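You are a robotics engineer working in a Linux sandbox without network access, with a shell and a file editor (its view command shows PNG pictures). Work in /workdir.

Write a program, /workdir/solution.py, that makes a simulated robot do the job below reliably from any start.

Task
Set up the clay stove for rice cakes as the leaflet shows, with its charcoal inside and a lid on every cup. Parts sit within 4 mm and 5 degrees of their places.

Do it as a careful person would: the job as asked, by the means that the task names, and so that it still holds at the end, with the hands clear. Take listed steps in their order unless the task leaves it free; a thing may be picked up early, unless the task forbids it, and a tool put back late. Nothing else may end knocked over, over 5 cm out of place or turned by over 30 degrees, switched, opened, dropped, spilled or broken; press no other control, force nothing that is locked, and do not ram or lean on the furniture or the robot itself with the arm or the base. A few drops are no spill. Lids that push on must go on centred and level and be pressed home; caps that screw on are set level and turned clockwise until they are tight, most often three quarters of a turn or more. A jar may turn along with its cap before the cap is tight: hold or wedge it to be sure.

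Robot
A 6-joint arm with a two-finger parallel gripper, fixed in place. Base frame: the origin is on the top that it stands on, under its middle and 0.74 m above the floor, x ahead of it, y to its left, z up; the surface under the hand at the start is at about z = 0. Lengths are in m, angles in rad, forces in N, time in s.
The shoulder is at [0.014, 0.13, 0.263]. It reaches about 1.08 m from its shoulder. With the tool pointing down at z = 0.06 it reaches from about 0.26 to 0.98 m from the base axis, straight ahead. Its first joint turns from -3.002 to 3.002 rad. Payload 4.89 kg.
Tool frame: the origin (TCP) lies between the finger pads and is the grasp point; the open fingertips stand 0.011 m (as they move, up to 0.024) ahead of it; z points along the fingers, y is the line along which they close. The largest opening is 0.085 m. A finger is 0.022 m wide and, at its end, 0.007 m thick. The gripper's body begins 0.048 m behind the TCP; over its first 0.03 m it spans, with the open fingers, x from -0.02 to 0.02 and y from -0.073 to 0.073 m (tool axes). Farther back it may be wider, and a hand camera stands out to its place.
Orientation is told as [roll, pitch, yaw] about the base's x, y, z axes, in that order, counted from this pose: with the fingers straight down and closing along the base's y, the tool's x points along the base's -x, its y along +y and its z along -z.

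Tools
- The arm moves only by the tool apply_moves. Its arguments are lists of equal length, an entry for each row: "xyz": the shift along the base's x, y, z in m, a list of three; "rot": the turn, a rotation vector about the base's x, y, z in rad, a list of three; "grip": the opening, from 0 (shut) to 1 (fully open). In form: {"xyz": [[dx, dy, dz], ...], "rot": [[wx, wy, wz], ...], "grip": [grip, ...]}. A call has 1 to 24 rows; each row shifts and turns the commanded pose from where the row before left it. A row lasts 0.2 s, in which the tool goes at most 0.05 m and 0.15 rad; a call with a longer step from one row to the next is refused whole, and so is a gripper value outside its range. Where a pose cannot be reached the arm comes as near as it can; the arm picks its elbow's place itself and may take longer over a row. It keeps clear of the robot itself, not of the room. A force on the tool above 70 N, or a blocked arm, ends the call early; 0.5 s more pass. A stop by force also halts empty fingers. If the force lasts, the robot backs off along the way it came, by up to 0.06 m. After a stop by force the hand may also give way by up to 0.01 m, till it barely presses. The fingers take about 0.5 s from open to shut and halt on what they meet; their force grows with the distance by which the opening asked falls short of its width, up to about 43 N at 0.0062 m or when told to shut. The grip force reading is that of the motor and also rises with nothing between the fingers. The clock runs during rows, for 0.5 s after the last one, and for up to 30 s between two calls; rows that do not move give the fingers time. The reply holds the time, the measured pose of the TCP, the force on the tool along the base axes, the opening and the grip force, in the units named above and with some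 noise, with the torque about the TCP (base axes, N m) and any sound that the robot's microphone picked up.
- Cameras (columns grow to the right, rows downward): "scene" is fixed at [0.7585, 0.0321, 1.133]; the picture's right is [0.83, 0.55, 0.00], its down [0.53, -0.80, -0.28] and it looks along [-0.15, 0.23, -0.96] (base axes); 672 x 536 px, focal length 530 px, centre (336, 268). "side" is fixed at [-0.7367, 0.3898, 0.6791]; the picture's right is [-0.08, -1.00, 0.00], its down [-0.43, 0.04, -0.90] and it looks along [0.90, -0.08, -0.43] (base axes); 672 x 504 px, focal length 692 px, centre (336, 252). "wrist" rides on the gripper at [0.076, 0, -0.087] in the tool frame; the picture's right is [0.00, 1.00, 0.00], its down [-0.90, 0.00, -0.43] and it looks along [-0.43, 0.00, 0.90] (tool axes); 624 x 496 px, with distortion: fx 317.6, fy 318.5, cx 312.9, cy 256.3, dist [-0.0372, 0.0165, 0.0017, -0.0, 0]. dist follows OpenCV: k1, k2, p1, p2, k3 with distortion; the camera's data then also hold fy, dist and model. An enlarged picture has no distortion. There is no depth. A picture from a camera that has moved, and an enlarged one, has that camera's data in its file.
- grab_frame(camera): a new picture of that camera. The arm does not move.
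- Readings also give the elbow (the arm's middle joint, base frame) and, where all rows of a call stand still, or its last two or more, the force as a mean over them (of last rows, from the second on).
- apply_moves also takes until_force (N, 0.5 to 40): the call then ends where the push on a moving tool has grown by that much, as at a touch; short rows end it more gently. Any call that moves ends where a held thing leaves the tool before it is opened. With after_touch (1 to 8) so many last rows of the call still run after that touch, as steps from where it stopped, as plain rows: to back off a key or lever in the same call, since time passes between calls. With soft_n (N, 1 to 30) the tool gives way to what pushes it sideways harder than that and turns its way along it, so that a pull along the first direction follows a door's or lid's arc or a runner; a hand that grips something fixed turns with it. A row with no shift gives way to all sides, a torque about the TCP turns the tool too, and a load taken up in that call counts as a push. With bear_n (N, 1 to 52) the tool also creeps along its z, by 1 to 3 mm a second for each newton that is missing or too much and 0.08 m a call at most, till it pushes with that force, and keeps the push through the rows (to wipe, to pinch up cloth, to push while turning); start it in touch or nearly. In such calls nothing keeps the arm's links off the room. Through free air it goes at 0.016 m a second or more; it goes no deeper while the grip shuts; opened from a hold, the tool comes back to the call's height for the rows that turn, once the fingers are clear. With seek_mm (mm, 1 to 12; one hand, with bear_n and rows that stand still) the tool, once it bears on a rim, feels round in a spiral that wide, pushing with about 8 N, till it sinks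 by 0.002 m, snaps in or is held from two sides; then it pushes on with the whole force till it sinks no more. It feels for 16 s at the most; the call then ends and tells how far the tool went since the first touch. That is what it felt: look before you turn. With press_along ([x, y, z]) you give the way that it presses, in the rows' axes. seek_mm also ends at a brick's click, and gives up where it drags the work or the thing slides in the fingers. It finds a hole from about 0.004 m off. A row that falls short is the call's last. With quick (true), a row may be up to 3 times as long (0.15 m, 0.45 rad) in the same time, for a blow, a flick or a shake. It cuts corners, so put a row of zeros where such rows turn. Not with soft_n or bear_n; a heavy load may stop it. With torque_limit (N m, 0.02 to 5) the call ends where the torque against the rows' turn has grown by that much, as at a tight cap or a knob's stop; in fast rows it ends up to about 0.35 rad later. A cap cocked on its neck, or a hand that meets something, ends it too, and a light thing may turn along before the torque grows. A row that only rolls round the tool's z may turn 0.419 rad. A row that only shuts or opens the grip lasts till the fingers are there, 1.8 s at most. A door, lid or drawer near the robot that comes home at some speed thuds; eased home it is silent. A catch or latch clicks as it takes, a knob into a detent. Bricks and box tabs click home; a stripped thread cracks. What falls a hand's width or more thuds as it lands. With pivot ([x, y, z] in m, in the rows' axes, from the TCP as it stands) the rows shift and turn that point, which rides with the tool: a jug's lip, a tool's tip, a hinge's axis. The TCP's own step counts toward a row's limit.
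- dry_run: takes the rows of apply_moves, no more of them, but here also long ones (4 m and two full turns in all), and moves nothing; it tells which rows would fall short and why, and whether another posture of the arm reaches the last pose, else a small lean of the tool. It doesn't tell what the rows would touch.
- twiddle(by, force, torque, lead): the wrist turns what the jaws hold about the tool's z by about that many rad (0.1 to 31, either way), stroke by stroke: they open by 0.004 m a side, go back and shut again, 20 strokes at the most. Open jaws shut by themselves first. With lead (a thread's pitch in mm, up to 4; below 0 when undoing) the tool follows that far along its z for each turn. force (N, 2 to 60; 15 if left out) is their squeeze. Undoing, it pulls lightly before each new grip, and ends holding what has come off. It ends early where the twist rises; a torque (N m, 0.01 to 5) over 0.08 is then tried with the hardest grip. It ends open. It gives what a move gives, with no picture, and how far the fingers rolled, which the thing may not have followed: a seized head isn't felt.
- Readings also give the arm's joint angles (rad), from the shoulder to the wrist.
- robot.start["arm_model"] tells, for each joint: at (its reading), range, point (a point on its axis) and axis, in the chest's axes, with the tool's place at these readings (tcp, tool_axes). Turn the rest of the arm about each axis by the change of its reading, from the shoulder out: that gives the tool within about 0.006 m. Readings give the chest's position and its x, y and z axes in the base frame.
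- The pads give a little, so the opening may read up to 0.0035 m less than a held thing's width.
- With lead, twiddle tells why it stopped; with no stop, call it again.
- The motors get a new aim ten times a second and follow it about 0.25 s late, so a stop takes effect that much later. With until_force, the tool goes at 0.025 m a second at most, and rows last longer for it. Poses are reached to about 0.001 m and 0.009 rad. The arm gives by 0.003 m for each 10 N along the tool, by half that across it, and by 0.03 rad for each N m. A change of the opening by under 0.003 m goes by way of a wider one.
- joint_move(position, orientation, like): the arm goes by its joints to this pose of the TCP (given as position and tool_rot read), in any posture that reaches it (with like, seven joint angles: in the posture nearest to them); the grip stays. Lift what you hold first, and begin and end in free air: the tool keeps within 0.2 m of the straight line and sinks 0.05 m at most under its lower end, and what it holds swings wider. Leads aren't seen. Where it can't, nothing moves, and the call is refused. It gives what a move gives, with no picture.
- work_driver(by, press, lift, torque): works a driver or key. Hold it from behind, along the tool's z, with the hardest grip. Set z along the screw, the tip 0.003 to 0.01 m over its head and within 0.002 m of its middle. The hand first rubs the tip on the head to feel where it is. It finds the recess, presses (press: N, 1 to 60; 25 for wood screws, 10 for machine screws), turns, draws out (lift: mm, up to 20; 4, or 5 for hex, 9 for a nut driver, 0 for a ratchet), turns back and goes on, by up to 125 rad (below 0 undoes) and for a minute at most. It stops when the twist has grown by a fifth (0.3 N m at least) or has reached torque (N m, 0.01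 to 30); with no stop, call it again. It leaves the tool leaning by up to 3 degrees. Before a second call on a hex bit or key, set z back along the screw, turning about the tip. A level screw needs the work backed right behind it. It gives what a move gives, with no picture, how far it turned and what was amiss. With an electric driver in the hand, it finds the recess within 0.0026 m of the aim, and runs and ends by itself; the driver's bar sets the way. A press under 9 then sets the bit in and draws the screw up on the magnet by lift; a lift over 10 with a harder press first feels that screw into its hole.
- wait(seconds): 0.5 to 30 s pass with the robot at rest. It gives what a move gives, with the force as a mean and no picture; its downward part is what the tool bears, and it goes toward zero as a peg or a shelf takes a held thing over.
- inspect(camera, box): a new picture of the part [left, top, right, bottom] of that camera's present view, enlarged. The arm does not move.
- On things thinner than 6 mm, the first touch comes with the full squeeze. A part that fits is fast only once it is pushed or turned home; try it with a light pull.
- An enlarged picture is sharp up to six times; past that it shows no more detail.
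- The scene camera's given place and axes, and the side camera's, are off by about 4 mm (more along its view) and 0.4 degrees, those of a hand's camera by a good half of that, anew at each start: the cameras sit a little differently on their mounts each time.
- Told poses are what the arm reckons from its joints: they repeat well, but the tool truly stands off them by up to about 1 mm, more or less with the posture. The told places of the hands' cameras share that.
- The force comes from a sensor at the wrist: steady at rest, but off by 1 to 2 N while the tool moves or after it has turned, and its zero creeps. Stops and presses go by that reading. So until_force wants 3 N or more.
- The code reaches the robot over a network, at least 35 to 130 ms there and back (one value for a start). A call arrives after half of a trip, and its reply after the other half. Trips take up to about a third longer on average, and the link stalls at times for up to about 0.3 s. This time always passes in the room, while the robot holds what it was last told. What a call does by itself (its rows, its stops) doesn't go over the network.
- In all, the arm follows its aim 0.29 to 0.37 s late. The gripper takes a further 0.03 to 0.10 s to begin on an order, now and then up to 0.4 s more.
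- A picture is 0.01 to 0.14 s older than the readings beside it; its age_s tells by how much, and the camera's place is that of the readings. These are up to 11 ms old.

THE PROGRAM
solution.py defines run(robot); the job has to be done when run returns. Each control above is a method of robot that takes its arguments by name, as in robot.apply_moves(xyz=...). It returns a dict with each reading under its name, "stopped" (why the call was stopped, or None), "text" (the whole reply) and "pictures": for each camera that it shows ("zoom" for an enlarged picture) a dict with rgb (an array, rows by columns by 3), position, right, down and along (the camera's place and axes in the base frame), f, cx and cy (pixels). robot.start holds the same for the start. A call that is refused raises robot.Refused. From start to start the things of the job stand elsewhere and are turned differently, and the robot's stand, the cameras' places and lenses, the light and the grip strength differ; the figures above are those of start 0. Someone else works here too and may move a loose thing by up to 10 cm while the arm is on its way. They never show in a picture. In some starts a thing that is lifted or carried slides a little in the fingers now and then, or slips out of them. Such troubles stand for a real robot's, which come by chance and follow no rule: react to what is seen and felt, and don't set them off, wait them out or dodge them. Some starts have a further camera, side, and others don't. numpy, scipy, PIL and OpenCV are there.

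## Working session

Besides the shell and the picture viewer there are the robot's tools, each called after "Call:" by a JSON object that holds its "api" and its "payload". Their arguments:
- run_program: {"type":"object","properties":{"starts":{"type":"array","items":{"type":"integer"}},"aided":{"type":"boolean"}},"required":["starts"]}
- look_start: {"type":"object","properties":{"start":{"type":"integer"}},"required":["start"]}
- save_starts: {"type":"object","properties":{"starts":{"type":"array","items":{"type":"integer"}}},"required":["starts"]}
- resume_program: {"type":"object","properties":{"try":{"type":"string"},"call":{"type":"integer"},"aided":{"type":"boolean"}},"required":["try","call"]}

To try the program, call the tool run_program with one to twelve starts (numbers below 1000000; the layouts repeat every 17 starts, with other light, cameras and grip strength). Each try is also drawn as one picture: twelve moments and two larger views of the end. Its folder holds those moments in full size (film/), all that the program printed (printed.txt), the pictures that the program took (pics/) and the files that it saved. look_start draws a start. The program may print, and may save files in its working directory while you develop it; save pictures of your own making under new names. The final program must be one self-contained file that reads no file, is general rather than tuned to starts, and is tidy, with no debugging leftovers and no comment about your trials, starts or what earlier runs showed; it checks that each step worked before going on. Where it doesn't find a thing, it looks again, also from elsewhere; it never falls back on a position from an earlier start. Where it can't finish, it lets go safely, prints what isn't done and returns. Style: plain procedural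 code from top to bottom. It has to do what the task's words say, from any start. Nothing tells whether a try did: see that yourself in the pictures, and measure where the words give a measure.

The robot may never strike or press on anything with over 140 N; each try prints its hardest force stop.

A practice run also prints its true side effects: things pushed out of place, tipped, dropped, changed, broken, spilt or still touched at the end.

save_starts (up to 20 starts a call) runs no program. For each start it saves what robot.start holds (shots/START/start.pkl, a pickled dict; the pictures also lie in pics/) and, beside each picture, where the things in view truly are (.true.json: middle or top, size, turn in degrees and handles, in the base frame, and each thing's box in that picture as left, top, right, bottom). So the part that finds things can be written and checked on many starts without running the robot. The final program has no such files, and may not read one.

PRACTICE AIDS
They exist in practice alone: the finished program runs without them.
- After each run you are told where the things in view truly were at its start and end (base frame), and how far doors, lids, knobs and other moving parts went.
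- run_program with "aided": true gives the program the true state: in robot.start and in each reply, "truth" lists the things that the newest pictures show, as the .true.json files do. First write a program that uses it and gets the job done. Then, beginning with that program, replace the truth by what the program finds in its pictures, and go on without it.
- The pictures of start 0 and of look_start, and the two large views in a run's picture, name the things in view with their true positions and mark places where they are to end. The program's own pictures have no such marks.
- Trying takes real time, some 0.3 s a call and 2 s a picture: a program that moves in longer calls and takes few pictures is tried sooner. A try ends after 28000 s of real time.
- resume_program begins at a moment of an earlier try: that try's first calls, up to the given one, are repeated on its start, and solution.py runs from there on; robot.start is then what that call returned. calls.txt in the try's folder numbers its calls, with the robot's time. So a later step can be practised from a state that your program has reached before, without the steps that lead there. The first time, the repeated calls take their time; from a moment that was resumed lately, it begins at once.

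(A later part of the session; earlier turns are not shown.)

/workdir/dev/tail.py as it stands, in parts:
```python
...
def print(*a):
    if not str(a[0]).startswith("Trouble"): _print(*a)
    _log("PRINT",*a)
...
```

```bash
cd /workdir; grep "PRINT\|!!\|NOT SEATED\|PARKED\|FALLEN" runs/018*/log.txt | grep -v start49 | cut -c1-220; for d in runs/015* runs/018*; do echo -n "$d ff: "; grep TOOK $d/log.txt | awk '{printf "%s ", $NF}'; echo; done
```

```text
runs/018_start41/log.txt:[311 472.7] PRINT Trouble with lid 3: the lid has been moved.
runs/018_start41/log.txt:[466 681.5] PRINT The stove is set up.
runs/018_start42/log.txt:[384 547.2] PRINT The stove is set up.
runs/018_start43/log.txt:[67 124.9] PARKED [54.2, 545.6, 84.2] ypr [46.8, 22.1, 0.2]
runs/018_start43/log.txt:[426 629.8] PRINT The stove is set up.
runs/018_start44/log.txt:[121 200.6] !! apply_moves [0.2361, 0.3996, 0.1784] [0.4, 0.4, 0.2] ['stopped in row 10: the held thing left the tool; the commanded pose is now the measured on']
runs/018_start44/log.txt:[121 203.2] PRINT Trouble with the cup plate: stopped in row 10: the held thing left the tool; the commanded pose is now the measured one.
runs/018_start44/log.txt:[184 319.6] !! apply_moves [0.6734, 0.0938, 0.1728] [0.3, 0.7, 0.5] ['stopped in row 9: the held thing left the tool; the commanded pose is now the measured one']
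runs/018_start44/log.txt:[184 321.9] PRINT Trouble with cup 1: stopped in row 9: the held thing left the tool; the commanded pose is now the measured one.
runs/018_start44/log.txt:[467 728.9] PRINT The stove is set up.
runs/018_start45/log.txt:[138 233.8] !! apply_moves [0.6594, 0.0954, 0.1766] [-0.2, 0.0, -0.2] ['heard: thud', 'stopped in row 11: the held thing left the tool; the commanded pose is now the measured on']
runs/018_start45/log.txt:[138 236.7] PRINT Trouble with cup 1: stopped in row 11: the held thing left the tool; the commanded pose is now the measured one.
runs/018_start45/log.txt:[180 339.2] TOOK cup FALLEN [678.4, 167.5, 23.9] ypr [-10.2, 35.7, -0.4] F[1.7, 0.7, 1.1] gap 0.0576 ff 30.3
runs/018_start45/log.txt:[189 360.7] PARKED [626.8, 104.4, 68.7] ypr [-10.0, -55.0, -0.1]
runs/018_start45/log.txt:[241 436.5] PRINT Trouble with cup 3: the cup has been moved.
runs/018_start45/log.txt:[477 773.4] PRINT The stove is set up.
runs/018_start46/log.txt:[155 258.8] !! apply_moves [0.7124, 0.2338, 0.1885] [0.5, 0.2, -0.2] ['stopped in row 9: the held thing left the tool; the commanded pose is now the measured one']
runs/018_start46/log.txt:[155 261.4] PRINT Trouble with cup 2: stopped in row 9: the held thing left the tool; the commanded pose is now the measured one.
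runs/018_start46/log.txt:[199 350.5] TOOK cup FALLEN [749.5, 172.4, 23.1] ypr [45.3, -41.4, -0.4] F[-0.1, -0.7, 0.2] gap 0.0564 ff 35.5
runs/018_start46/log.txt:[208 372.9] PARKED [726.3, 137.5, 61.7] ypr [45.3, 60.0, -0.1]
runs/018_start46/log.txt:[327 548.1] PRINT Trouble with lid 2: the lid has been moved.
runs/018_start46/log.txt:[487 767.8] PRINT The stove is set up.
runs/018_start47/log.txt:[392 582.3] PRINT The stove is set up.
runs/018_start48/log.txt:[229 353.3] !! apply_moves [0.9312, 0.197, 0.0826] [0.1, -0.2, -0.4] ['stopped in row 2: the held thing left the tool; the commanded pose is now the measured one']
runs/018_start48/log.txt:[229 354.2] PRINT Trouble with cup 6: stopped in row 2: the held thing left the tool; the commanded pose is now the measured one.
runs/018_start48/log.txt:[431 635.5] PRINT The stove is set up.
runs/018_start50/log.txt:[379 566.4] PRINT The stove is set up.
runs/018_start51/log.txt:[384 569.1] PRINT The stove is set up.
runs/018_start52/log.txt:[382 547.0] PRINT The stove is set up.
runs/015_start12 ff: 44.1 43.1 44.4 43.6 43.9 43.7 43.3 43.7 43.3 43.5 43.6 43.2 43.7 44.1 43.8 43.7 43.3 
runs/015_start27 ff: 37.6 37.3 38.4 37.6 37.7 38.0 37.8 37.5 37.7 37.8 37.5 37.3 37.5 37.6 37.6 37.7 
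runs/015_start28 ff: 42.6 42.1 42.7 42.9 42.0 42.7 42.5 43.2 43.0 42.8 42.7 42.9 42.5 42.8 43.6 42.7 
runs/015_start29 ff: 40.6 40.4 40.9 40.7 41.0 41.0 41.0 41.1 40.7 40.7 40.7 40.8 41.2 40.2 40.6 40.8 
runs/015_start30 ff: 38.6 38.7 39.2 38.5 38.7 38.3 38.6 38.8 38.9 38.2 38.5 38.5 38.7 39.4 38.9 39.2 
runs/015_start31 ff: 32.5 32.6 32.6 32.8 32.4 32.4 33.0 32.3 33.0 32.9 32.6 33.3 32.9 32.5 33.1 32.3 
runs/015_start34 ff: 25.9 25.5 25.7 25.8 25.9 25.6 25.7 26.0 25.6 25.8 25.8 26.0 26.1 26.2 25.5 26.1 25.6 
runs/015_start40 ff: 41.7 41.9 41.6 41.7 41.7 41.6 41.5 41.6 42.1 41.8 41.8 41.6 41.6 41.7 41.9 41.5 41.8 
runs/018_start41 ff: 36.7 33.2 34.8 36.9 33.3 29.6 36.1 33.9 36.1 32.0 29.7 33.5 34.1 33.7 34.1 33.9 
runs/018_start42 ff: 27.5 24.9 27.6 28.1 22.7 27.8 22.1 23.7 27.8 23.6 27.4 25.3 24.6 25.1 24.8 24.8 
runs/018_start43 ff: 19.3 19.2 18.4 19.6 20.0 19.7 18.7 16.6 19.5 19.6 18.7 20.0 18.0 17.8 18.0 17.1 17.4 
runs/018_start44 ff: 25.1 25.3 25.8 25.7 26.0 24.1 24.7 26.1 24.4 22.6 22.1 25.2 25.5 23.0 22.7 23.1 22.1 23.3 
runs/018_start45 ff: 33.7 30.6 33.7 33.6 27.5 30.3 30.7 29.5 28.7 28.8 28.0 32.6 30.5 30.7 30.8 31.0 29.7 30.7 
runs/018_start46 ff: 41.6 38.9 43.1 43.5 43.3 38.9 35.5 41.3 35.3 42.9 43.1 38.6 39.2 36.0 37.7 40.9 40.9 39.5 
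runs/018_start47 ff: 25.7 25.9 24.3 26.0 22.5 24.7 26.3 23.6 24.8 24.4 22.9 22.5 23.1 22.8 23.0 23.2 
runs/018_start48 ff: 36.2 36.7 38.6 38.2 33.4 36.3 32.7 34.5 35.6 36.0 36.3 31.3 34.5 36.0 35.9 36.5 35.4 
runs/018_start49 ff: 23.0 
runs/018_start50 ff: 30.2 28.6 30.9 30.7 27.7 28.3 30.3 26.0 29.5 30.2 29.2 28.0 28.0 27.5 28.3 28.5 
runs/018_start51 ff: 30.6 27.6 29.9 30.3 30.5 29.5 30.8 28.6 29.3 26.0 27.0 27.2 27.6 27.8 28.4 28.0 
runs/018_start52 ff: 32.4 34.7 34.9 34.5 32.4 29.5 32.4 32.2 31.2 32.5 33.0 32.2 32.0 31.7 31.3 32.4 
```

```bash
cd /workdir; python3 - <<'E'
import pickle,glob,collections,re
for d in sorted(glob.glob('runs/01[2-8]*')):
    try: c=pickle.load(open(d+'/calls.pkl','rb'))
    except Exception as e: continue
    n=collections.Counter(x[0] for x in c)
    sh=[(i,[l for l in x[2]['text'].split('\n') if 'out of reach' in l][0][:170],x[2]['position']) for i,x in enumerate(c) if x[0]=='apply_moves' and 'out of reach' in x[2]['text']]
    df=sum(1 for x in c if x[0]=='dry_run' and 'every row' not in x[2]['text'])
    print(d,dict(n),'dry fails',df,sh[:3])
E
```

```text
runs/012_start20 {'apply_moves': 196, 'grab_frame': 32, 'dry_run': 51, 'inspect': 87} dry fails 0 []
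runs/012_start21 {'apply_moves': 200, 'grab_frame': 32, 'dry_run': 59, 'inspect': 91} dry fails 3 []
runs/012_start23 {'apply_moves': 203, 'grab_frame': 33, 'dry_run': 55, 'inspect': 91} dry fails 0 []
runs/012_start24 {'apply_moves': 192, 'grab_frame': 32, 'dry_run': 57, 'inspect': 89} dry fails 3 []
runs/012_start25 {'apply_moves': 198, 'grab_frame': 30, 'dry_run': 51, 'inspect': 87} dry fails 3 []
runs/012_start26 {'apply_moves': 207, 'grab_frame': 33, 'dry_run': 52, 'inspect': 91} dry fails 0 []
runs/013_start12 {'apply_moves': 28, 'grab_frame': 11, 'dry_run': 8, 'inspect': 12} dry fails 0 []
runs/013_start3 {'apply_moves': 214, 'grab_frame': 34, 'dry_run': 64, 'inspect': 75} dry fails 0 []
runs/013_start8 {'apply_moves': 230, 'grab_frame': 37, 'dry_run': 70, 'inspect': 77} dry fails 3 []
runs/014_start12 {'apply_moves': 126, 'grab_frame': 21, 'dry_run': 60, 'inspect': 57} dry fails 6 []
runs/014_start2 {'apply_moves': 433, 'grab_frame': 46, 'dry_run': 155, 'inspect': 161} dry fails 3 [(132, "out of reach, approached as far as the arm can: row 2 (row 2: the arm would meet the robot's body; short by 0.02 m and 0.0 rad)", [0.3941, 0.1758, 0.063]), (133, "out of reach, approached as far as the arm can: row 1 (row 1: the arm would meet the robot's body; short by 0.01 m and 0.0 rad)", [0.3941, 0.1758, 0.0629])]
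runs/014_start3 {'apply_moves': 426, 'grab_frame': 44, 'dry_run': 181, 'inspect': 179} dry fails 0 []
runs/014_start8 {'apply_moves': 87, 'grab_frame': 15, 'dry_run': 34, 'inspect': 39} dry fails 0 []
runs/015_start12 {'apply_moves': 238, 'grab_frame': 31, 'dry_run': 62, 'inspect': 94} dry fails 3 []
runs/015_start27 {'apply_moves': 214, 'grab_frame': 29, 'dry_run': 48, 'inspect': 84} dry fails 0 []
runs/015_start28 {'apply_moves': 218, 'grab_frame': 33, 'dry_run': 50, 'inspect': 85} dry fails 0 []
runs/015_start29 {'apply_moves': 215, 'grab_frame': 31, 'dry_run': 51, 'inspect': 84} dry fails 3 []
runs/015_start30 {'apply_moves': 233, 'grab_frame': 36, 'dry_run': 65, 'inspect': 92} dry fails 0 []
runs/015_start31 {'apply_moves': 215, 'grab_frame': 30, 'dry_run': 48, 'inspect': 84} dry fails 0 []
runs/015_start34 {'apply_moves': 237, 'grab_frame': 31, 'dry_run': 60, 'inspect': 93} dry fails 1 []
runs/015_start40 {'apply_moves': 229, 'grab_frame': 33, 'dry_run': 52, 'inspect': 88} dry fails 0 []
runs/016_start12 {'apply_moves': 376, 'grab_frame': 46, 'dry_run': 166, 'inspect': 153} dry fails 18 [(554, 'out of reach, approached as far as the arm can: row 15 (row 15: joint 3 at its end (1 is at the shoulder); short by 0.003 m and 0.052 rad)', [0.895, 0.0628, 0.1242]), (556, 'out of reach, approached as far as the arm can: row 2 (row 2: joint 3 at its end (1 is at the shoulder); short by 0.017 m and 0.0 rad)', [0.8928, 0.0626, 0.1441]), (569, 'out of reach, approached as far as the arm can: row 15 (row 15: joint 3 at its end (1 is at the shoulder); short by 0.003 m and 0.052 rad)', [0.8946, 0.0627, 0.1244])]
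runs/016_start2 {'apply_moves': 331, 'grab_frame': 46, 'dry_run': 109, 'inspect': 111} dry fails 3 []
runs/016_start3 {'apply_moves': 400, 'grab_frame': 56, 'dry_run': 152, 'inspect': 148} dry fails 0 []
runs/016_start8 {'apply_moves': 398, 'grab_frame': 51, 'dry_run': 179, 'inspect': 162} dry fails 2 []
runs/017_start12 {'apply_moves': 239, 'grab_frame': 32, 'dry_run': 83, 'inspect': 92} dry fails 3 []
runs/017_start2 {'apply_moves': 167, 'grab_frame': 38, 'dry_run': 67, 'inspect': 62} dry fails 3 []
runs/017_start3 {'apply_moves': 284, 'grab_frame': 35, 'dry_run': 85, 'inspect': 97} dry fails 0 []
runs/017_start8 {'apply_moves': 346, 'grab_frame': 43, 'dry_run': 127, 'inspect': 136} dry fails 0 []
runs/018_start41 {'apply_moves': 249, 'grab_frame': 38, 'dry_run': 73, 'inspect': 106} dry fails 3 []
runs/018_start42 {'apply_moves': 217, 'grab_frame': 31, 'dry_run': 50, 'inspect': 86} dry fails 0 []
runs/018_start43 {'apply_moves': 239, 'grab_frame': 37, 'dry_run': 57, 'inspect': 93} dry fails 0 []
runs/018_start44 {'apply_moves': 259, 'grab_frame': 33, 'dry_run': 71, 'inspect': 104} dry fails 1 []
runs/018_start45 {'apply_moves': 266, 'grab_frame': 36, 'dry_run': 71, 'inspect': 104} dry fails 0 []
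runs/018_start46 {'apply_moves': 270, 'grab_frame': 33, 'dry_run': 77, 'inspect': 107} dry fails 3 []
runs/018_start47 {'apply_moves': 218, 'grab_frame': 30, 'dry_run': 56, 'inspect': 88} dry fails 3 []
runs/018_start48 {'apply_moves': 238, 'grab_frame': 32, 'dry_run': 63, 'inspect': 98} dry fails 0 []
runs/018_start49 {'apply_moves': 49, 'grab_frame': 13, 'dry_run': 25, 'inspect': 11} dry fails 3 [(63, "out of reach, approached as far as the arm can: row 6 (row 6: the arm would meet the robot's body; short by 0.005 m and 0.0 rad)", [0.0897, 0.2189, 0.142]), (65, "out of reach, approached as far as the arm can: row 1 (row 1: the arm would meet the robot's body; short by 0.006 m and 0.0 rad)", [0.0897, 0.219, 0.142]), (67, "out of reach, approached as far as the arm can: row 1 (row 1: the arm would meet the robot's body; short by 0.006 m and 0.0 rad)", [0.0897, 0.219, 0.142])]
runs/018_start50 {'apply_moves': 215, 'grab_frame': 29, 'dry_run': 51, 'inspect': 84} dry fails 3 []
runs/018_start51 {'apply_moves': 218, 'grab_frame': 31, 'dry_run': 50, 'inspect': 85} dry fails 1 []
runs/018_start52 {'apply_moves': 215, 'grab_frame': 30, 'dry_run': 52, 'inspect': 85} dry fails 3 []
```

```bash
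cd /workdir; grep "TOOK\|held" runs/018_start45/log.txt | cut -c1-170 | head -50; python3 - <<'E'
import pickle
for d,idx in (('runs/014_start2',range(129,135)),('runs/016_start12',(553,554,555,556))):
    c=pickle.load(open(d+'/calls.pkl','rb'))
    for i in idx:
        x=c[i]; print(d,i,x[0],x[2].get('position'),x[2].get('tool_rot'),x[2].get('joint angles'),[l for l in x[2]['text'].split('\n') if 'reach' in l or 'short' in l])
import glob,collections,re
cnt=collections.Counter()
for d in sorted(glob.glob('runs/01[2-8]*')):
    try: c=pickle.load(open(d+'/calls.pkl','rb'))
    except Exception as e: continue
    for x in c:
        if x[0]=='dry_run' and 'every row' not in x[2]['text']:
            cnt[re.sub(r'[-\d.]+','#',x[2]['text'])[:260]]+=1
for k,v in cnt.most_common(): print(v,k)
E
```

```text
[59 107.0] TOOK grate  [121.7, 234.6, 32.3] ypr [72.8, 12.0, 0.0] F[-0.5, -0.5, 0.1] gap 0.058 ff 33.7
[64 118.7]   held [3.7, 0.2, -31.8] yaw -89.9 tilt 12.2 F[0.7, 0.0, -1.6] gap 0.058 ff 34.1
[78 138.5] TOOK charcoal  [262.6, 188.9, 43.1] ypr [40.0, 6.1, -0.1] F[0.6, 0.4, 0.3] gap 0.0432 ff 30.6
[82 147.1]   held [2.8, 0.1, -43.6] yaw -40.1 tilt 6.0 F[-0.1, 0.3, -0.6] gap 0.0432 ff 30.4
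[101 174.8] TOOK door  [388.5, 98.8, 80.8] ypr [88.9, -7.0, 0.0] F[-0.5, -0.6, 0.8] gap 0.0299 ff 33.7
[105 183.7]   held [-7.9, 0.1, -78.8] yaw -89.9 tilt 6.9 F[0.3, 0.3, -0.1] gap 0.0299 ff 33.8
[119 206.1] TOOK plate  [253.2, 372.6, 25.5] ypr [69.2, -0.1, 0.0] F[-0.1, 0.1, 0.3] gap 0.024 ff 33.6
[122 211.7]   held [0.2, 36.1, -25.2] yaw -0.5 tilt 0.3 F[0.3, 0.3, -6.2] gap 0.024 ff 34.1
[136 233.8] TOOK cup  [662.2, 85.8, 34.7] ypr [10.0, -0.0, -0.0] F[0.3, 0.4, 0.5] gap 0.0568 ff 27.5
[138 233.8] !! apply_moves [0.6594, 0.0954, 0.1766] [-0.2, 0.0, -0.2] ['heard: thud', 'stopped in row 11: the held thing left the tool; the commanded pose is now the meas
[138 236.7] PRINT Trouble with cup 1: stopped in row 11: the held thing left the tool; the commanded pose is now the measured one.
[180 339.2] TOOK cup FALLEN [678.4, 167.5, 23.9] ypr [-10.2, 35.7, -0.4] F[1.7, 0.7, 1.1] gap 0.0576 ff 30.3
[202 382.6] TOOK cup  [646.9, 110.1, 34.7] ypr [10.0, 0.0, 0.0] F[0.2, -0.2, 0.3] gap 0.0571 ff 30.7
[206 388.6]   held [-0.3, 0.1, -34.4] yaw -9.9 tilt 0.3 F[0.4, -0.2, -0.4] gap 0.0571 ff 30.2
[220 409.4] TOOK cup  [721.1, 286.7, 35.6] ypr [39.9, 6.0, 0.0] F[0.1, -0.5, -0.5] gap 0.0571 ff 29.5
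[224 415.0]   held [1.5, 0.2, -36.3] yaw -40.0 tilt 5.9 F[-0.1, -0.4, -0.4] gap 0.0571 ff 30.3
[274 482.2] TOOK cup  [767.1, 85.7, 34.7] ypr [10.0, 0.0, -0.0] F[0.2, -0.5, 1.1] gap 0.0564 ff 28.7
[278 488.3]   held [0.3, 0.1, -35.2] yaw -10.1 tilt 0.0 F[0.2, -0.2, 0.1] gap 0.0564 ff 28.8
[292 508.3] TOOK cup  [809.9, 285.7, 34.7] ypr [20.0, -0.0, 0.0] F[0.0, -0.6, 0.0] gap 0.0568 ff 28.8
[296 514.5]   held [0.2, 0.1, -34.8] yaw -20.0 tilt 0.2 F[-0.1, 0.0, -0.4] gap 0.0568 ff 28.8
[309 532.3] TOOK cup  [879.2, 112.1, 34.7] ypr [10.0, 0.0, 0.1] F[0.8, -0.3, 1.2] gap 0.0559 ff 28.0
[314 540.5]   held [-0.1, 0.1, -34.7] yaw -10.0 tilt 0.3 F[-0.6, 0.3, -1.0] gap 0.0559 ff 28.0
[327 558.5] TOOK cup  [942.4, 233.9, 35.6] ypr [9.9, -6.0, -0.1] F[-0.3, -0.4, 0.3] gap 0.058 ff 32.6
[332 566.7]   held [-1.5, 0.2, -35.3] yaw -9.8 tilt 6.2 F[0.1, 0.5, 0.3] gap 0.058 ff 32.2
[346 587.5] TOOK lid  [724.6, 371.3, 39.9] ypr [60.1, 0.0, -0.0] F[-0.9, 0.6, 2.8] gap 0.0168 ff 30.5
[349 591.9]   held [-0.1, 0.2, -40.9] yaw -60.2 tilt 0.3 F[-0.3, 0.2, -0.3] gap 0.0163 ff 30.5
[363 613.6] TOOK lid  [714.8, 463.4, 39.9] ypr [70.0, -0.0, 0.0] F[-1.7, 0.5, 1.5] gap 0.0168 ff 30.7
[367 620.9]   held [-0.4, 0.2, -40.9] yaw -69.9 tilt 0.3 F[0.5, -0.8, -0.1] gap 0.0168 ff 30.9
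[381 641.3] TOOK lid  [809.9, 375.4, 39.9] ypr [30.1, -0.0, 0.1] F[0.9, 0.0, 2.9] gap 0.0163 ff 30.8
[385 647.9]   held [-0.4, 0.2, -41.0] yaw -29.8 tilt 0.2 F[-1.0, 1.0, 0.5] gap 0.0163 ff 30.8
[399 666.3] TOOK lid  [809.9, 465.6, 39.9] ypr [30.0, 0.0, -0.0] F[-0.7, -0.7, 2.3] gap 0.0168 ff 31.0
[403 672.9]   held [-0.6, 0.2, -41.0] yaw -29.9 tilt 0.3 F[0.5, -0.2, 0.7] gap 0.0168 ff 31.3
[416 689.6] TOOK lid  [898.2, 375.1, 40.9] ypr [20.1, -6.0, -0.0] F[-1.0, -0.9, 0.8] gap 0.0163 ff 29.7
[420 697.2]   held [-2.2, 0.1, -41.1] yaw -20.3 tilt 6.0 F[-0.1, -0.1, -0.1] gap 0.0163 ff 31.1
[433 715.2] TOOK lid  [937.3, 467.8, 41.9] ypr [29.9, -22.0, 0.0] F[-0.2, -0.3, 2.5] gap 0.0163 ff 30.7
[439 725.0]   held [-9.7, 0.1, -42.0] yaw -31.7 tilt 21.9 F[0.3, 0.1, 0.3] gap 0.0163 ff 31.1
runs/014_start2 129 apply_moves [0.3996, 0.1835, 0.0699] [0.0, -0.47, 0.958] [-0.15, 0.393, 0.0, 2.751, 3.367, 1.154, -1.061] []
runs/014_start2 130 apply_moves [0.3991, 0.1832, 0.0445] [0.002, -0.471, 0.958] [-0.152, 0.55, 0.0, 2.747, 3.519, 1.152, -1.063] []
runs/014_start2 131 apply_moves [0.3991, 0.1832, 0.0444] [0.0, -0.471, 0.958] [-0.152, 0.55, 0.0, 2.747, 3.519, 1.152, -1.063] []
runs/014_start2 132 apply_moves [0.3941, 0.1758, 0.063] [0.0, -0.471, 0.958] [-0.185, 0.429, 0.0, 2.773, 3.41, 1.145, -1.098] ["out of reach, approached as far as the arm can: row 2 (row 2: the arm would meet the robot's body; short by 0.02 m and 0.0 rad)"]
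runs/014_start2 133 apply_moves [0.3941, 0.1758, 0.0629] [0.0, -0.471, 0.958] [-0.183, 0.429, 0.0, 2.773, 3.41, 1.145, -1.098] ["out of reach, approached as far as the arm can: row 1 (row 1: the arm would meet the robot's body; short by 0.01 m and 0.0 rad)"]
runs/014_start2 134 dry_run None None None ['every row is in reach']
runs/016_start12 553 dry_run None None None ['every row is in reach']
runs/016_start12 554 apply_moves [0.895, 0.0628, 0.1242] [0.009, 0.442, -0.719] [-0.155, 1.41, 0.0, 0.035, 1.07, 1.333, 0.522] ['out of reach, approached as far as the arm can: row 15 (row 15: joint 3 at its end (1 is at the shoulder); short by 0.003 m and 0.052 rad)']
runs/016_start12 555 dry_run None None None ['every row is in reach']
runs/016_start12 556 apply_moves [0.8928, 0.0626, 0.1441] [0.01, 0.438, -0.721] [-0.155, 1.393, 0.0, 0.021, 1.04, 1.333, 0.522] ['out of reach, approached as far as the arm can: row 2 (row 2: joint 3 at its end (1 is at the shoulder); short by 0.017 m and 0.0 rad)']
28 would fall short: row # (row #: the arm would meet the robot's body; short by # m and # rad; no clear posture reaches the last pose from here; it does with the tool turned by [#, #, #] rad about the base axes)
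28 would fall short: row #, # (row #: the arm would meet the robot's body; short by # m and # rad; no clear posture reaches the last pose from here; it does with the tool turned by [#, #, #] rad about the base axes)
6 would fall short: row #, #, #, # (row #: the arm would meet the robot's body; short by # m and # rad; no clear posture reaches the last pose from here; it does with the tool turned by [#, #, #] rad about the base axes)
5 would fall short: row #, #, #, #, # (row #: the arm would meet the robot's body; short by # m and # rad; no clear posture reaches the last pose from here; it does with the tool turned by [#, #, #] rad about the base axes)
4 would fall short: row #, #, # (row #: the arm would meet the robot's body; short by # m and # rad; another posture of the arm reaches the last pose)
3 would fall short: row #, #, # (row #: the arm would meet the robot's body; short by # m and # rad; no clear posture reaches the last pose from here; it does with the tool turned by [#, #, #] rad about the base axes)
3 would fall short: row #, #, #, # (row #: the arm would meet the robot's body; short by # m and # rad; another posture of the arm reaches the last pose)
```

```bash
cd /workdir/dev; cat src/10_shapes.py
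```

```text
"""Sets up the clay rice cake stove: grate, charcoal, door, cup plate, six cups, six lids.

Parts are found by colour and measured by fitting their edges to the wrist camera's pictures:
on the table, in the fingers, and again where they were put. Lengths are in m, angles in rad,
and poses are 4 x 4 matrices in the base frame. A part's origin is the middle of its foot.
"""
from contextlib import suppress
from itertools import pairwise, product
from types import SimpleNamespace as Record

import cv2
import numpy as np
from scipy.optimize import least_squares
from scipy.spatial.transform import Rotation

MM = 0.001
DEG = np.pi / 180
TURN = 2 * np.pi
UP = np.array([0.0, 0.0, 1.0])
FINGERS_DOWN = np.diag([-1.0, 1.0, -1.0, 1.0])


class Trouble(Exception):
    """A step did not work."""


# ---------------------------------------------------------------- poses

def frame(xyz=(0, 0, 0), yaw=0.0, pitch=0.0, roll=0.0):
    cy, cp, cr = np.cos([yaw, pitch, roll])
    sy, sp, sr = np.sin([yaw, pitch, roll])
    return np.array([[cy * cp, cy * sp * sr - sy * cr, cy * sp * cr + sy * sr, xyz[0]],
                     [sy * cp, sy * sp * sr + cy * cr, sy * sp * cr - cy * sr, xyz[1]],
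                     [-sp, cp * sr, cp * cr, xyz[2]],
                     [0, 0, 0, 1.0]])


def nudge(step):
    """The pose made of a shift and a rotation vector."""
    pose = frame(step[:3])
    pose[:3, :3] = cv2.Rodrigues(np.asarray(step[3:], float))[0]
    return pose


def inverse(pose):
    return np.linalg.inv(pose)


def carried(pose, points):
    return np.asarray(points, float) @ pose[:3, :3].T + pose[:3, 3]


def raised(pose, height):
    return frame((0, 0, height)) @ pose


def backed(hand, distance):
    """The hand drawn back along its fingers."""
    return hand @ frame((0, 0, -distance))


def unit(vectors):
    return vectors / np.maximum(np.linalg.norm(vectors, axis=-1, keepdims=True), 1e-12)


def wrapped(angle, period=TURN):
    return (angle + period / 2) % period - period / 2


def yaw_of(pose):
    return np.arctan2(pose[1, 0], pose[0, 0])


def tilt_of(pose):
    return np.arccos(np.clip(pose[2, 2], -1, 1))


def lean_of(hand):
    return np.pi - tilt_of(hand)


def level(pose, height):
    return frame((*pose[:2, 3], height), yaw_of(pose))


def apart(one, other):
    """Level distance between two poses."""
    return np.linalg.norm(one[:2, 3] - other[:2, 3])


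def turn_between(one, other):
    return Rotation.from_matrix(other[:3, :3] @ one[:3, :3].T).as_rotvec()


# ---------------------------------------------------------------- shapes of the parts
# A shape is a table of edge points, written in mm. A row holds the point, the edge's direction, the normals
# of its two faces, its rounding, and when it shows: a bit each for none, one, the other or both faces in sight.

NEVER, FROM_OTHER, OUTLINE, CREASE, SHARP = 0b0000, 0b0100, 0b0110, 0b1000, 0b1110


def edge_rows(points, along, one, other, rounding, shows):
    count = len(points)
    vectors = [np.broadcast_to(v, (count, 3)) for v in (along, one, other)]
    return np.column_stack([points * MM, *vectors, np.full(count, rounding * MM), np.full(count, shows)])


def ring(radius, z, one, other, at=(0, 0), rounding=0.0, shows=SHARP, count=48):
    """A level circle. Its faces' normals are in degrees: 0 outward, 90 up, 180 inward, -90 down."""
    angles = np.arange(count) * TURN / count
    out = np.column_stack([np.cos(angles), np.sin(angles), np.zeros(count)])
    faces = [np.cos(slope * DEG) * out + np.sin(slope * DEG) * UP for slope in (one, other)]
    return edge_rows(radius * out + [*at, z], np.cross(UP, out), *faces, rounding, shows)


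def line(start, end, one, other, rounding=0.0, shows=SHARP):
    start, end = np.array(start, float), np.array(end, float)
    count = max(2, int(np.linalg.norm(end - start) / 2))
    points = start + np.outer((np.arange(count) + 0.5) / count, end - start)
    return edge_rows(points, unit(end - start), one, other, rounding, shows)


def block(low, high, rounding=0.0, sides=True, shows=SHARP):
    """The edges of a box, or those of its top alone."""
    corner = {-1: np.array(low, float) + rounding, 1: np.array(high, float) - rounding}
    axes, edges = np.eye(3), []
    for run, first, second in ((0, 1, 2), (1, 0, 2), (2, 0, 1)):
        for a, b in ((-1, -1), (-1, 1), (1, -1), (1, 1)):
            if sides or (second == 2 and b == 1):
                foot = axes[first] * corner[a] + axes[second] * corner[b]
                ends = [foot + axes[run] * corner[end] for end in (-1, 1)]
                edges.append(line(*ends, a * axes[first], b * axes[second], rounding, shows))
    return np.vstack(edges)


def posed(shape, pose):
    rows = shape.copy()
    rows[:, :12] = (shape[:, :12].reshape(-1, 3) @ pose[:3, :3].T).reshape(-1, 12)
    rows[:, :3] += pose[:3, 3]
    return rows


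def repeated(count, *edges):
    return np.vstack([posed(np.vstack(edges), frame(yaw=k * TURN / count)) for k in range(count)])


def flank(radius, low, high):
    """The outline of a cylinder's side."""
    faces = [(np.cos(angle * DEG), np.sin(angle * DEG), 0) for angle in (-7.5, 7.5)]
    return repeated(24, line((radius, 0, low), (radius, 0, high), *faces, shows=OUTLINE)[::2])


def circle_of(count, radius, first=0.0):
    angles = first + np.arange(count) * TURN / count
    return radius * np.column_stack([np.cos(angles), np.sin(angles)])


CUP_HOLES = np.vstack([[0, 0], circle_of(5, 72, -90 * DEG)])
STOVE_RIM = np.vstack([
    ring(100, 125, 90, 160, count=90),
    ring(113.5, 122.5, 90, -20, rounding=2.5, shows=OUTLINE, count=90),
    repeated(5, block((-3.7, 104.5, 125), (3.7, 114.7, 140), sides=False),
             *[line((6.8 * s, 104.5, 134), (6.8 * s, 114.7, 134), (s, 0, 0), (0.89 * s, 0, 0.45), shows=OUTLINE)
               for s in (-1, 1)])])
STOVE_MOUTH = np.vstack([
    block((26, -147, 12), (41, -138.8, 52), 0.5, sides=False),
    block((-41, -147, 12), (-26, -138.8, 52), 0.5, sides=False),
    *[line((26 * s, -129.4, 52), (41 * s, -129.4, 52), (0, -1, 0), UP) for s in (-1, 1)],
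    *[line((32.2 * s, -138.8, 52), (32.2 * s, -129.4, 52), (-s, 0, 0), UP) for s in (-1, 1)],
    *[line((40.5 * s, -138, 51.5), (40.5 * s, -112, 51.5), (s, 0, 0), UP, 0.5) for s in (-1, 1)],
    line((-40, -146.5, 0.5), (40, -146.5, 0.5), (0, -1, 0), -UP, 0.5)])
GRATE = np.vstack([
    ring(65.5, 9.6, 90, 0, count=72), ring(65.5, 0, 0, -90, count=72),
    ring(29, 24, 90, 90), ring(23.5, 22, 135, 135), ring(7, 9.6, 90, 90, count=12),
    *[ring(6, 9.6, 90, 90, at, count=10) for at in circle_of(12, 48)],
    *[ring(6, 0, -90, -90, at, count=10) for at in circle_of(12, 48)]])
CHARCOAL = np.vstack([
    ring(22, 43.5, 45, 0, shows=OUTLINE), ring(22, 1.5, 0, -45, shows=OUTLINE), flank(22, 2, 43),
    ring(20.5, 45, 90, 45), ring(20.5, 0, -45, -90), ring(6, 45, 90, 90, count=20), ring(6, 0, -90, -90, count=20)])
DOOR_LEAF = block((-31, -3.5, 0), (31, 3.5, 46), 0.6)
DOOR_TAB = block((-15, -6, 46), (15, 6, 66.3), 2.4, shows=OUTLINE)
DOOR = np.vstack([DOOR_LEAF[(abs(DOOR_LEAF[:, 0]) > 16 * MM) | (DOOR_LEAF[:, 2] < 40 * MM)],
                  DOOR_TAB[DOOR_TAB[:, 2] > 49 * MM]])
DOOR_IN_HOLDER = np.vstack([DOOR[DOOR[:, 2] > 16 * MM], block((-40, -20, -8), (40, 20, 0), 0.7, shows=OUTLINE)])
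PLATE_RIM = np.vstack([
    ring(116, 11, 90, 0, count=110), ring(116, 0, 0, -90, count=110),
    repeated(5, line((-8.5, 102.1, 11), (8.5, 102.1, 11), (0, 1, 0), UP),
             *[line((8.5 * s, 102.1, 11), (8.5 * s, 115.7, 11), (-s, 0, 0), UP) for s in (-1, 1)])])
PLATE = np.vstack([
    PLATE_RIM, *[ring(26.5, z, face, 180, at, count=32) for at in CUP_HOLES for z, face in ((11, 90), (0, -90))]])
STOVE_COVERED = posed(PLATE_RIM, frame((0, 0, 0.125)))
CUP = np.vstack([
    ring(28, 23, 90, 0, rounding=1.0, shows=OUTLINE), ring(25, 24, 90, 90), ring(28.5, 14, 0, -80, rounding=0.5),
    flank(29, 15, 23), ring(25, 14, -10, -90, shows=CREASE), ring(12, 12, -36, -90, rounding=12, shows=FROM_OTHER),
    ring(15, 0, -90, -90, shows=NEVER, count=24)])
LID = np.vstack([
    ring(29, 9.1, 80, 0, shows=OUTLINE), ring(29, 6, 0, -90), ring(21.6, 0, -90, -90),
    ring(7, 31, 90, 90, count=16), ring(8.5, 29, 40, 0, shows=OUTLINE, count=16)])

# Per kind, in mm: its outer radius and height; the width that the fingers hold, how wide they open for it,
# and between which heights they hold; how deep it sinks into its place, and how far the hand may lean there
# (degrees); how many ways round it fits (0: any), and whether it is the same upside down.
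KINDS = {
    "grate": Record(shape=GRATE, radius=66, height=24, width=58, opening=72, band=(11, 24),
                    sink=8, lean=19, ways=12, reversible=False),
    "charcoal": Record(shape=CHARCOAL, radius=22, height=45, width=44, opening=60, band=(20, 44),
                       sink=15, lean=19, ways=0, reversible=True),
    "door": Record(shape=DOOR, radius=32, height=66, width=30, opening=44, band=(48, 66),
                   sink=40, lean=50, ways=2, reversible=False),
    "plate": Record(shape=PLATE, radius=116, height=11, width=23, opening=42, band=(1.3, 11),
                    sink=15, lean=19, ways=5, reversible=True),
    "cup": Record(shape=CUP, radius=29, height=24, width=58, opening=69, band=(15, 24),
                  sink=14, lean=34, ways=0, reversible=False),
    "lid": Record(shape=LID, radius=29, height=31, width=17, opening=34, band=(15.5, 31),
                  sink=6, lean=40, ways=0, reversible=False),
}

# Other holds, for a part that has fallen over or is hemmed in, in mm and degrees: the width held, its height
# and its distance from the part's axis, the yaws and the slope of the closing line, and the most lean.
ALL_ROUND = range(0, 360, 15)
HOLDS = {
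    "grate": [(8, 21, 25, ALL_ROUND, 0, 20)],
    "charcoal": [(44, 22.5, 0, ALL_ROUND, 0, 180), (45, 22.5, 0, [0], 90, 180)],
    "door": [(30, 58, 0, [90], 0, 110), (12, 58, 0, [0], 0, 110), (62, 23, 0, [90], 0, 180), (7, 14, 0, [0], 0, 180)],
    "plate": [],
    "cup": [(58, 19, 0, ALL_ROUND, 0, 180), (6, 21, 26, ALL_ROUND, 0, 30)],
    "lid": [(17, 25, 0, ALL_ROUND, 0, 70), (58, 7.5, 0, ALL_ROUND, 0, 180)],
}


def middle_of(part, pose=None):
    return carried(part.pose if pose is None else pose, (0, 0, KINDS[part.kind].height * MM / 2))


def points_of(part, pose=None):
    return carried(part.pose if pose is None else pose, KINDS[part.kind].shape[:, :3])


def size_of(part):
    kind = KINDS[part.kind]
    return max(kind.radius, 0.75 * kind.height) * MM


def shifted(part, expected):
    """How far any of the part's edges lies from where it was expected."""
    return np.linalg.norm(points_of(part) - points_of(part, expected), axis=1).max()


def flipped(part, pose):
    return pose @ frame((0, 0, KINDS[part.kind].height * MM), pitch=np.pi)


def standing(part):
    """Whether the part is upright on the table, or in its holder."""
    return tilt_of(part.pose) < 0.1 * DEG and part.pose[2, 3] < 0.01
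```

```bash
cd /workdir/dev; cat src/20_seeing.py; cat ed.py build.sh
```

```text
# ---------------------------------------------------------------- pictures

def told_camera(picture):
    u, _, v = np.linalg.svd(np.column_stack([picture["right"], picture["down"], picture["along"]]))
    pose = frame(picture["position"])
    pose[:3, :3] = u @ v
    return pose


def make_view(picture, camera, hand=None, gap=0.0):
    """A picture with its lens, its camera's pose and, for the wrist camera, the hand's pose."""
    return Record(rgb=np.asarray(picture["rgb"], np.float32), camera=camera, hand=hand, gap=gap,
                  focal=np.array([picture["f"], picture.get("fy", picture["f"])]),
                  centre=np.array([picture["cx"], picture["cy"]]) - 0.5,
                  dist=np.array(picture.get("dist", np.zeros(5)), float), edges=None, colours=None)


def project(view, points):
    local = (np.asarray(points) - view.camera[:3, 3]) @ view.camera[:3, :3]
    flat = np.clip(local[..., :2] / np.maximum(local[..., 2:], 1e-6), -3, 3)
    if view.dist.any():
        k1, k2, p1, p2, k3 = view.dist
        x, y = flat[..., 0], flat[..., 1]
        r = x * x + y * y
        scale = 1 + r * (k1 + r * (k2 + r * k3))
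        flat = np.stack([x * scale + 2 * p1 * x * y + p2 * (r + 2 * x * x),
                         y * scale + 2 * p2 * x * y + p1 * (r + 2 * y * y)], -1)
    return flat * view.focal + view.centre


def fingertip(gap):
    """How far the fingertips stand ahead of the TCP at this opening."""
    return np.sqrt(0.057 ** 2 - (gap / 2 - 0.006) ** 2) - 0.0325


def in_sight(view, points):
    """Which points lie within the picture and not behind the fingers."""
    pixels = project(view, points)
    seen = ((pixels > 3) & (pixels < np.array(view.rgb.shape[1::-1]) - 4)).all(-1)
    if view.hand is not None:
        eye, local = (carried(inverse(view.hand), p) for p in (view.camera[:3, 3], points))
        for face, back, thick, flare in ((11, 1, 8, 0), (7, 5, 12.5, 0.8), (0, 1, 8, 0.5), (-11, 1, 8, 0.8)):
            share = (eye[0] - face * MM) / np.maximum(eye[0] - local[..., 0], 1e-6)
            _, y, z = np.moveaxis(eye + share[..., None] * (local - eye), -1, 0)
            out, behind = abs(y) - view.gap / 2, fingertip(view.gap) - back * MM - z
            finger = (behind > 0) & (out > -MM) & (out < thick * MM + flare * behind)
            seen &= ~((share < 1) & (finger | (z < -0.045)))
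    return seen


def sample(image, pixels):
    pixels = pixels.astype(np.float32)
    return cv2.remap(image, pixels[..., 0], pixels[..., 1], cv2.INTER_LINEAR, borderMode=cv2.BORDER_REPLICATE)


# ---------------------------------------------------------------- measuring by edges

def edge_maps(view):
    """The smoothed picture and, for eight directions, each pixel's distance to such an edge."""
    if view.edges is None:
        smooth = cv2.GaussianBlur(view.rgb, (0, 0), 1.1)
        level = cv2.GaussianBlur(view.rgb.mean(2), (0, 0), 3.0) + 15
        dx, dy = (cv2.Sobel(smooth, cv2.CV_32F, *way, scale=125) / level[..., None] for way in ((1, 0), (0, 1)))
        channel = (dx * dx + dy * dy).argmax(2)[..., None]
        dx, dy = (np.take_along_axis(d, channel, 2)[..., 0] for d in (dx, dy))
        faint = max(9.0, 3 * float(np.median(np.hypot(dx, dy))))
        found = cv2.Canny((10 * dx).astype(np.int16), (10 * dy).astype(np.int16),
                          10 * faint, 20 * faint, L2gradient=True) > 0
        way = np.arctan2(dy, dx)
        maps = [cv2.distanceTransform((~found | (abs(wrapped(way - k * np.pi / 8, np.pi)) > 0.42)).astype(np.uint8),
                                      cv2.DIST_L2, 3) for k in range(8)]
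        view.edges = Record(smooth=smooth, level=level, faint=faint / 1000, distance=np.minimum(maps, 99))
    return view.edges


def outline(view, shape, pose):
    """The shape's edge points that the view shows, in its own frame, and their normals in the picture."""
    rows = posed(shape, pose)
    points, along, one, other = (rows[:, k:k + 3] for k in (0, 3, 6, 9))
    sight = unit(view.camera[:3, 3] - points)
    first, second = (one * sight).sum(1) > 0.03, (other * sight).sum(1) > 0.03
    side = unit(np.cross(along, sight))
    side *= np.sign((side * (one + other)).sum(1))[:, None]
    points = points + rows[:, 12:13] * np.where((first != second)[:, None], side, unit(one + other))
    shown = (rows[:, 13].astype(int) & (1 << (first + 2 * second)) > 0) & in_sight(view, points)
    points, along = points[shown], along[shown]
    way = unit(project(view, points + 1e-4 * along) - project(view, points))
    return carried(inverse(pose), points), way[:, ::-1] * [1, -1]


def edge_distances(view, points, normals):
    distance = edge_maps(view).distance
    ways = np.round(np.arctan2(normals[:, 1], normals[:, 0]) * 8 / np.pi).astype(int) % 8
    pixels = np.clip(np.round(project(view, points)).astype(int), 0, np.array(distance.shape[:0:-1]) - 1)
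    return distance[ways, pixels[..., 1], pixels[..., 0]]


def support(views, shape, pose):
    """The share of the shape's visible edges that the pictures bear out."""
    outlines = [(view, *outline(view, shape, pose)) for view in views]
    distances = np.concatenate([edge_distances(view, carried(pose, points), normals)
                                for view, points, normals in outlines])
    return float((distances < 2.1).sum() / max(len(distances), 40 * len(views)))


def likeness(views, shape, poses, blur, count):
    """A rough score for each of many like poses, from that many edge points and within the blur."""
    scores = np.zeros(len(poses))
    for view in views:
        points, normals = outline(view, shape, poses[0])
        if len(points) >= 20:
            few = slice(None, None, 1 + len(points) // count)
            places = points[few] @ poses[:, :3, :3].transpose(0, 2, 1) + poses[:, None, :3, 3]
            pixels = max(1.5, blur * view.focal[0] / np.linalg.norm(poses[0, :3, 3] - view.camera[:3, 3]))
            scores += (1 / (1 + (edge_distances(view, places, normals[few]) / pixels) ** 2)).mean(1)
    return scores / len(views)


def nearest_edges(view, shape, pose, reach):
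    """Pairs the shape's edge points with the picture's edges, to a fraction of a pixel."""
    points, normals = outline(view, shape, pose)
    if len(points) == 0:
        return points, normals, normals
    maps, pixels = edge_maps(view), project(view, carried(pose, points))
    steps = np.arange(-reach - 1, reach + 1.1)
    track = pixels[:, None] + normals[:, None] * steps[:, None]
    aside = (normals[:, ::-1] * [1, -1])[:, None]
    colours = sum(sample(maps.smooth, track + k * aside) for k in (-1.5, 0, 1.5)) / 3
    slope = np.linalg.norm(np.gradient(colours, axis=1), axis=2) / sample(maps.level, pixels[:, None])
    before, here, after = slope[:, :-2], slope[:, 1:-1], slope[:, 2:]
    worth = ((here >= before) & (here > after) & (here > maps.faint)) * np.sqrt(here)
    worth = worth * np.exp(-2 * (steps[1:-1] / reach) ** 2)
    best = np.arange(len(points)), worth.argmax(1)
    bend = np.minimum(before[best] - 2 * here[best] + after[best], -1e-9)
    offsets = steps[1:-1][best[1]] + 0.5 * (before[best] - after[best]) / bend
    found = worth[best] > 0
    return points[found], normals[found], (pixels + normals * offsets[:, None])[found]


def misses(view, pose, pairs):
    points, normals, pixels = pairs
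    return ((project(view, carried(pose, points)) - pixels) * normals).sum(1)


def fit(views, shape, guess, spans, axes=None):
    """The pose near the guess that best matches the pictures' edges, and its support.

    The spans tell how far it may shift along and turn about the axes (the guess's own by default).
    """
    axes = guess if axes is None else axes
    spans, inner = np.array(spans, float), inverse(axes) @ guess
    extent = max(spans[:3].max(), np.linalg.norm(shape[:, :2], axis=1).mean() * spans[3:].max())
    dice = np.random.default_rng(0)

    def pose_at(share):
        return axes @ nudge(share * spans) @ inner

    def searched(blur):
        trials = np.vstack([np.zeros(6), dice.uniform(-1, 1, (1200, 6))])
        for scatter in (0.15, 0.07, 0.03, 0.015, 0.0):
            steps = np.tile(np.eye(4), (len(trials), 1, 1))
            steps[:, :3, :3] = Rotation.from_rotvec(trials[:, 3:] * spans[3:]).as_matrix()
            steps[:, :3, 3] = trials[:, :3] * spans[:3]
            scores = likeness(views, shape, axes @ steps @ inner, blur, 260 // len(views))
            best = trials[np.argsort(0.005 * (trials ** 2).sum(1) - scores)[:15]]
            trials = np.vstack([best, np.repeat(best, 35, 0) + scatter * dice.normal(size=(525, 6))])
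            blur /= 1.8
        return trials[0]

    def all_misses(share, pairs):
        pose = pose_at(share)
        return np.concatenate([misses(view, pose, found) for view, found in zip(views, pairs)] + [0.5 * share])

    def polished(share, reaches):
        for reach in reaches:
            pairs = [nearest_edges(view, shape, pose_at(share), reach) for view in views]
            share = least_squares(all_misses, share, args=(pairs,), loss="cauchy", f_scale=0.25 * reach, max_nfev=15).x
        return pose_at(share), support(views, shape, pose_at(share))

    found = [polished(np.zeros(6), (10, 5, 3, 2))]
    for fineness in (10, 4, 7):
        found.append(polished(searched(extent / fineness), (4, 3, 2)))
        if best_of(found)[1] > 0.75:
            break
    return best_of(found)


def best_of(fits):
    return max(fits, key=lambda found: found[1])


def cheapest(options):
    return sorted(options, key=lambda option: option[0])


def spans_of(sideways, up=0.0, tilt=0.0, yaw=0.0):
    """Spans for fit, from mm and degrees."""
    return sideways * MM, sideways * MM, up * MM, tilt * DEG, tilt * DEG, yaw * DEG


def fits_anyhow(views, part, spot, reach):
    """Fits of the part lying in any way, within reach of a spot on the surface under it.

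    Many turns are tried all over that area, and then once more where the best of them was found.
    """
    kind, dice = KINDS[part.kind], np.random.default_rng(0)
    size, to_middle = max(kind.radius, kind.height / 2) * MM, frame((0, 0, kind.height * MM / 2))
    spans, fits = spans_of(0.25 * size / MM, 0.25 * size / MM, 15, 15 if kind.ways else 0), []
    flat = [frame(yaw=yaw * DEG, roll=roll * DEG) for roll in (0, 90, 180) for yaw in range(0, 360, 10)]
    for scatter in (np.array([reach, reach, 0.025]), np.full(3, 0.6 * size)):
        askew = [nudge(np.append(np.zeros(3), turn)) for turn in Rotation.random(700, dice).as_rotvec()]
        rated = []
        for turn in np.array(flat + askew) @ inverse(to_middle):
            middle = middle_of(part, best_of(fits)[0]) if fits else spot - points_of(part, turn)[:, 2].min() * UP
            poses = np.tile(frame(middle) @ turn, (400, 1, 1))
            poses[1:, :2, 3] += dice.uniform(-1, 1, (399, 2)) * scatter[:2]
            poses[150:, 2, 3] += dice.uniform(-1, 1, 250) * scatter[2]
            for blur, count, share in ((size / 6, 45, 0.12), (size / 12, 60, 0.05)):
                poses = poses[np.argsort(-likeness(views, kind.shape, poses, blur, count))[:3]].repeat(40, 0)
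                poses[1:, :3, 3] += dice.normal(size=(119, 3)) * share * scatter[0]
            scores = likeness(views, kind.shape, poses, size / 20, 90)
            rated.append((-scores.max(), poses[scores.argmax()]))
        for upright in (True, False):
            guesses = [pose for _, pose in cheapest(rated) if (pose[2, 2] > 0) == upright][:9]
            fits += [fit(views, kind.shape, pose, spans, pose @ to_middle) for pose in guesses]
        if best_of(fits)[1] > 0.85:
            break
    return fits


# ---------------------------------------------------------------- finding by colour

CELL = 0.003
GRID = np.stack(np.meshgrid(np.arange(-0.45, 1.25, CELL), np.arange(-0.85, 0.95, CELL)), -1)


def colour_masks(rig, view):
    """Which pixels have each material's colour. Colours are taken relative to the green table top."""
    if view.colours is None:
        red, green, blue = np.moveaxis(np.log(cv2.GaussianBlur(view.rgb, (0, 0), 0.8) + 6), 2, 0)
        tones = np.stack([red - green, green - blue, green], -1)
        greenish = (red - green < -0.04) & (green - blue > 0.04) & (green > np.log(50))
        on_wrist = view.hand is not None
        if greenish.mean() > 0.03:
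            rig.table_tone[on_wrist] = np.median(tones[greenish], 0)
        warm, yellow, light = np.moveaxis(tones - rig.table_tone[on_wrist], 2, 0)
        plain = (warm > 0.13) & (warm < 0.42) & (yellow < 0.14)
        masks = dict(table=(abs(warm) < 0.13) & (yellow > -0.18) & (light > -1.5),
                     clay=(warm > 0.6) & (light > -1.15),
                     brown=(warm > 0.45) & (light < -0.95),
                     tan=(warm > 0.3) & (warm < 0.62) & (yellow > 0.14) & (light > -0.95),
                     black=(warm > 0.1) & (warm < 0.47) & (yellow < 0.28) & (light < -0.9),
                     grey=plain & (light > -0.9) & (light < 0.05),
                     paper=plain & (light > -0.45))
        view.colours = {name: mask.astype(np.float32) for name, mask in masks.items()}
    return view.colours


def laid_flat(rig, view, height):
    """The colour masks laid on the grid at this height, and which cells the view shows."""
    points = np.dstack([GRID, np.full(GRID.shape[:2], height)])
    pixels, shown = project(view, points), in_sight(view, points).astype(np.float32)
    return {name: sample(mask, pixels) * shown for name, mask in colour_masks(rig, view).items()}, shown


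def ring_mean(image, inner, outer):
    reach = int(outer * MM / CELL) + 1
    radii = np.hypot(*np.mgrid[-reach:reach + 1, -reach:reach + 1]) * CELL / MM
    kernel = ((radii >= inner) & (radii <= outer)).astype(np.float32)
    return cv2.filter2D(image, -1, kernel / kernel.sum())


def sightings(rig, view, kind, floor=0.0):
    """Where the view shows a part of this kind standing on that floor: (score, xy), the best first."""
    look = LOOKS[kind]
    masks, shown = laid_flat(rig, view, floor + look.height * MM)
    around = masks["table"] if floor == 0 else shown - masks[look.colour]
    score = ring_mean(0.7 * around + 0.3 * (shown - masks[look.colour]), *look.around)
    for zone in look.zones:
        score *= ring_mean(masks[look.colour], *zone)
    if look.middle:
        score *= ring_mean(sum(masks[name] for name in look.middle[0]), *look.middle[1]).clip(0, 1)
    score = cv2.GaussianBlur(score, (0, 0), 1.0)
    found = []
    while score.max() > 0.3:
        cell = np.unravel_index(score.argmax(), score.shape)
        found.append((float(score[cell]), GRID[cell]))
        cv2.circle(score, (int(cell[1]), int(cell[0])), int(1.3 * look.around[0] * MM / CELL), 0, -1)
    return found


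# How each kind looks from above, in mm: rings of its colour at a height, and the ring of table around it.
LOOKS = {
    "stove": Record(colour="clay", height=125, zones=[(98, 113)], around=(120, 135),
                    middle=(("clay", "brown"), (0, 95))),
    "plate": Record(colour="clay", height=10, zones=[(30, 42), (102, 113)], around=(121, 133),
                    middle=(("table",), (0, 19))),
    "grate": Record(colour="grey", height=10, zones=[(31, 41), (55, 63)], around=(71, 83), middle=None),
    "charcoal": Record(colour="black", height=25, zones=[(0, 20)], around=(34, 46), middle=None),
    "cup": Record(colour="brown", height=19, zones=[(0, 27)], around=(34, 43), middle=None),
    "lid": Record(colour="tan", height=9, zones=[(0, 20), (20, 27)], around=(33, 41), middle=None),
    "door": Record(colour="tan", height=22, zones=[(0, 18)], around=(50, 62), middle=None),
}
def sub(f,a,b):
    f='/workdir/dev/'+f; s=open(f).read(); assert s.count(a)==1,(f,a,s.count(a)); open(f,'w').write(s.replace(a,b))
def between(f,a,b,new):
    s=open('/workdir/dev/'+f).read(); sub(f,s[s.index(a):s.index(b) if b else None],new)
SH,SE,MO,FI,ST=['src/'+n+'.py' for n in('10_shapes','20_seeing','30_moving','40_finding','50_steps')]
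#!/bin/bash
cd /workdir/dev; cat src/*.py > ../solution.py; [ "$1" = final ] || cat tail.py ${1:+$1} >> ../solution.py; python3 -m py_compile ../solution.py && wc -l ../solution.py; date
```

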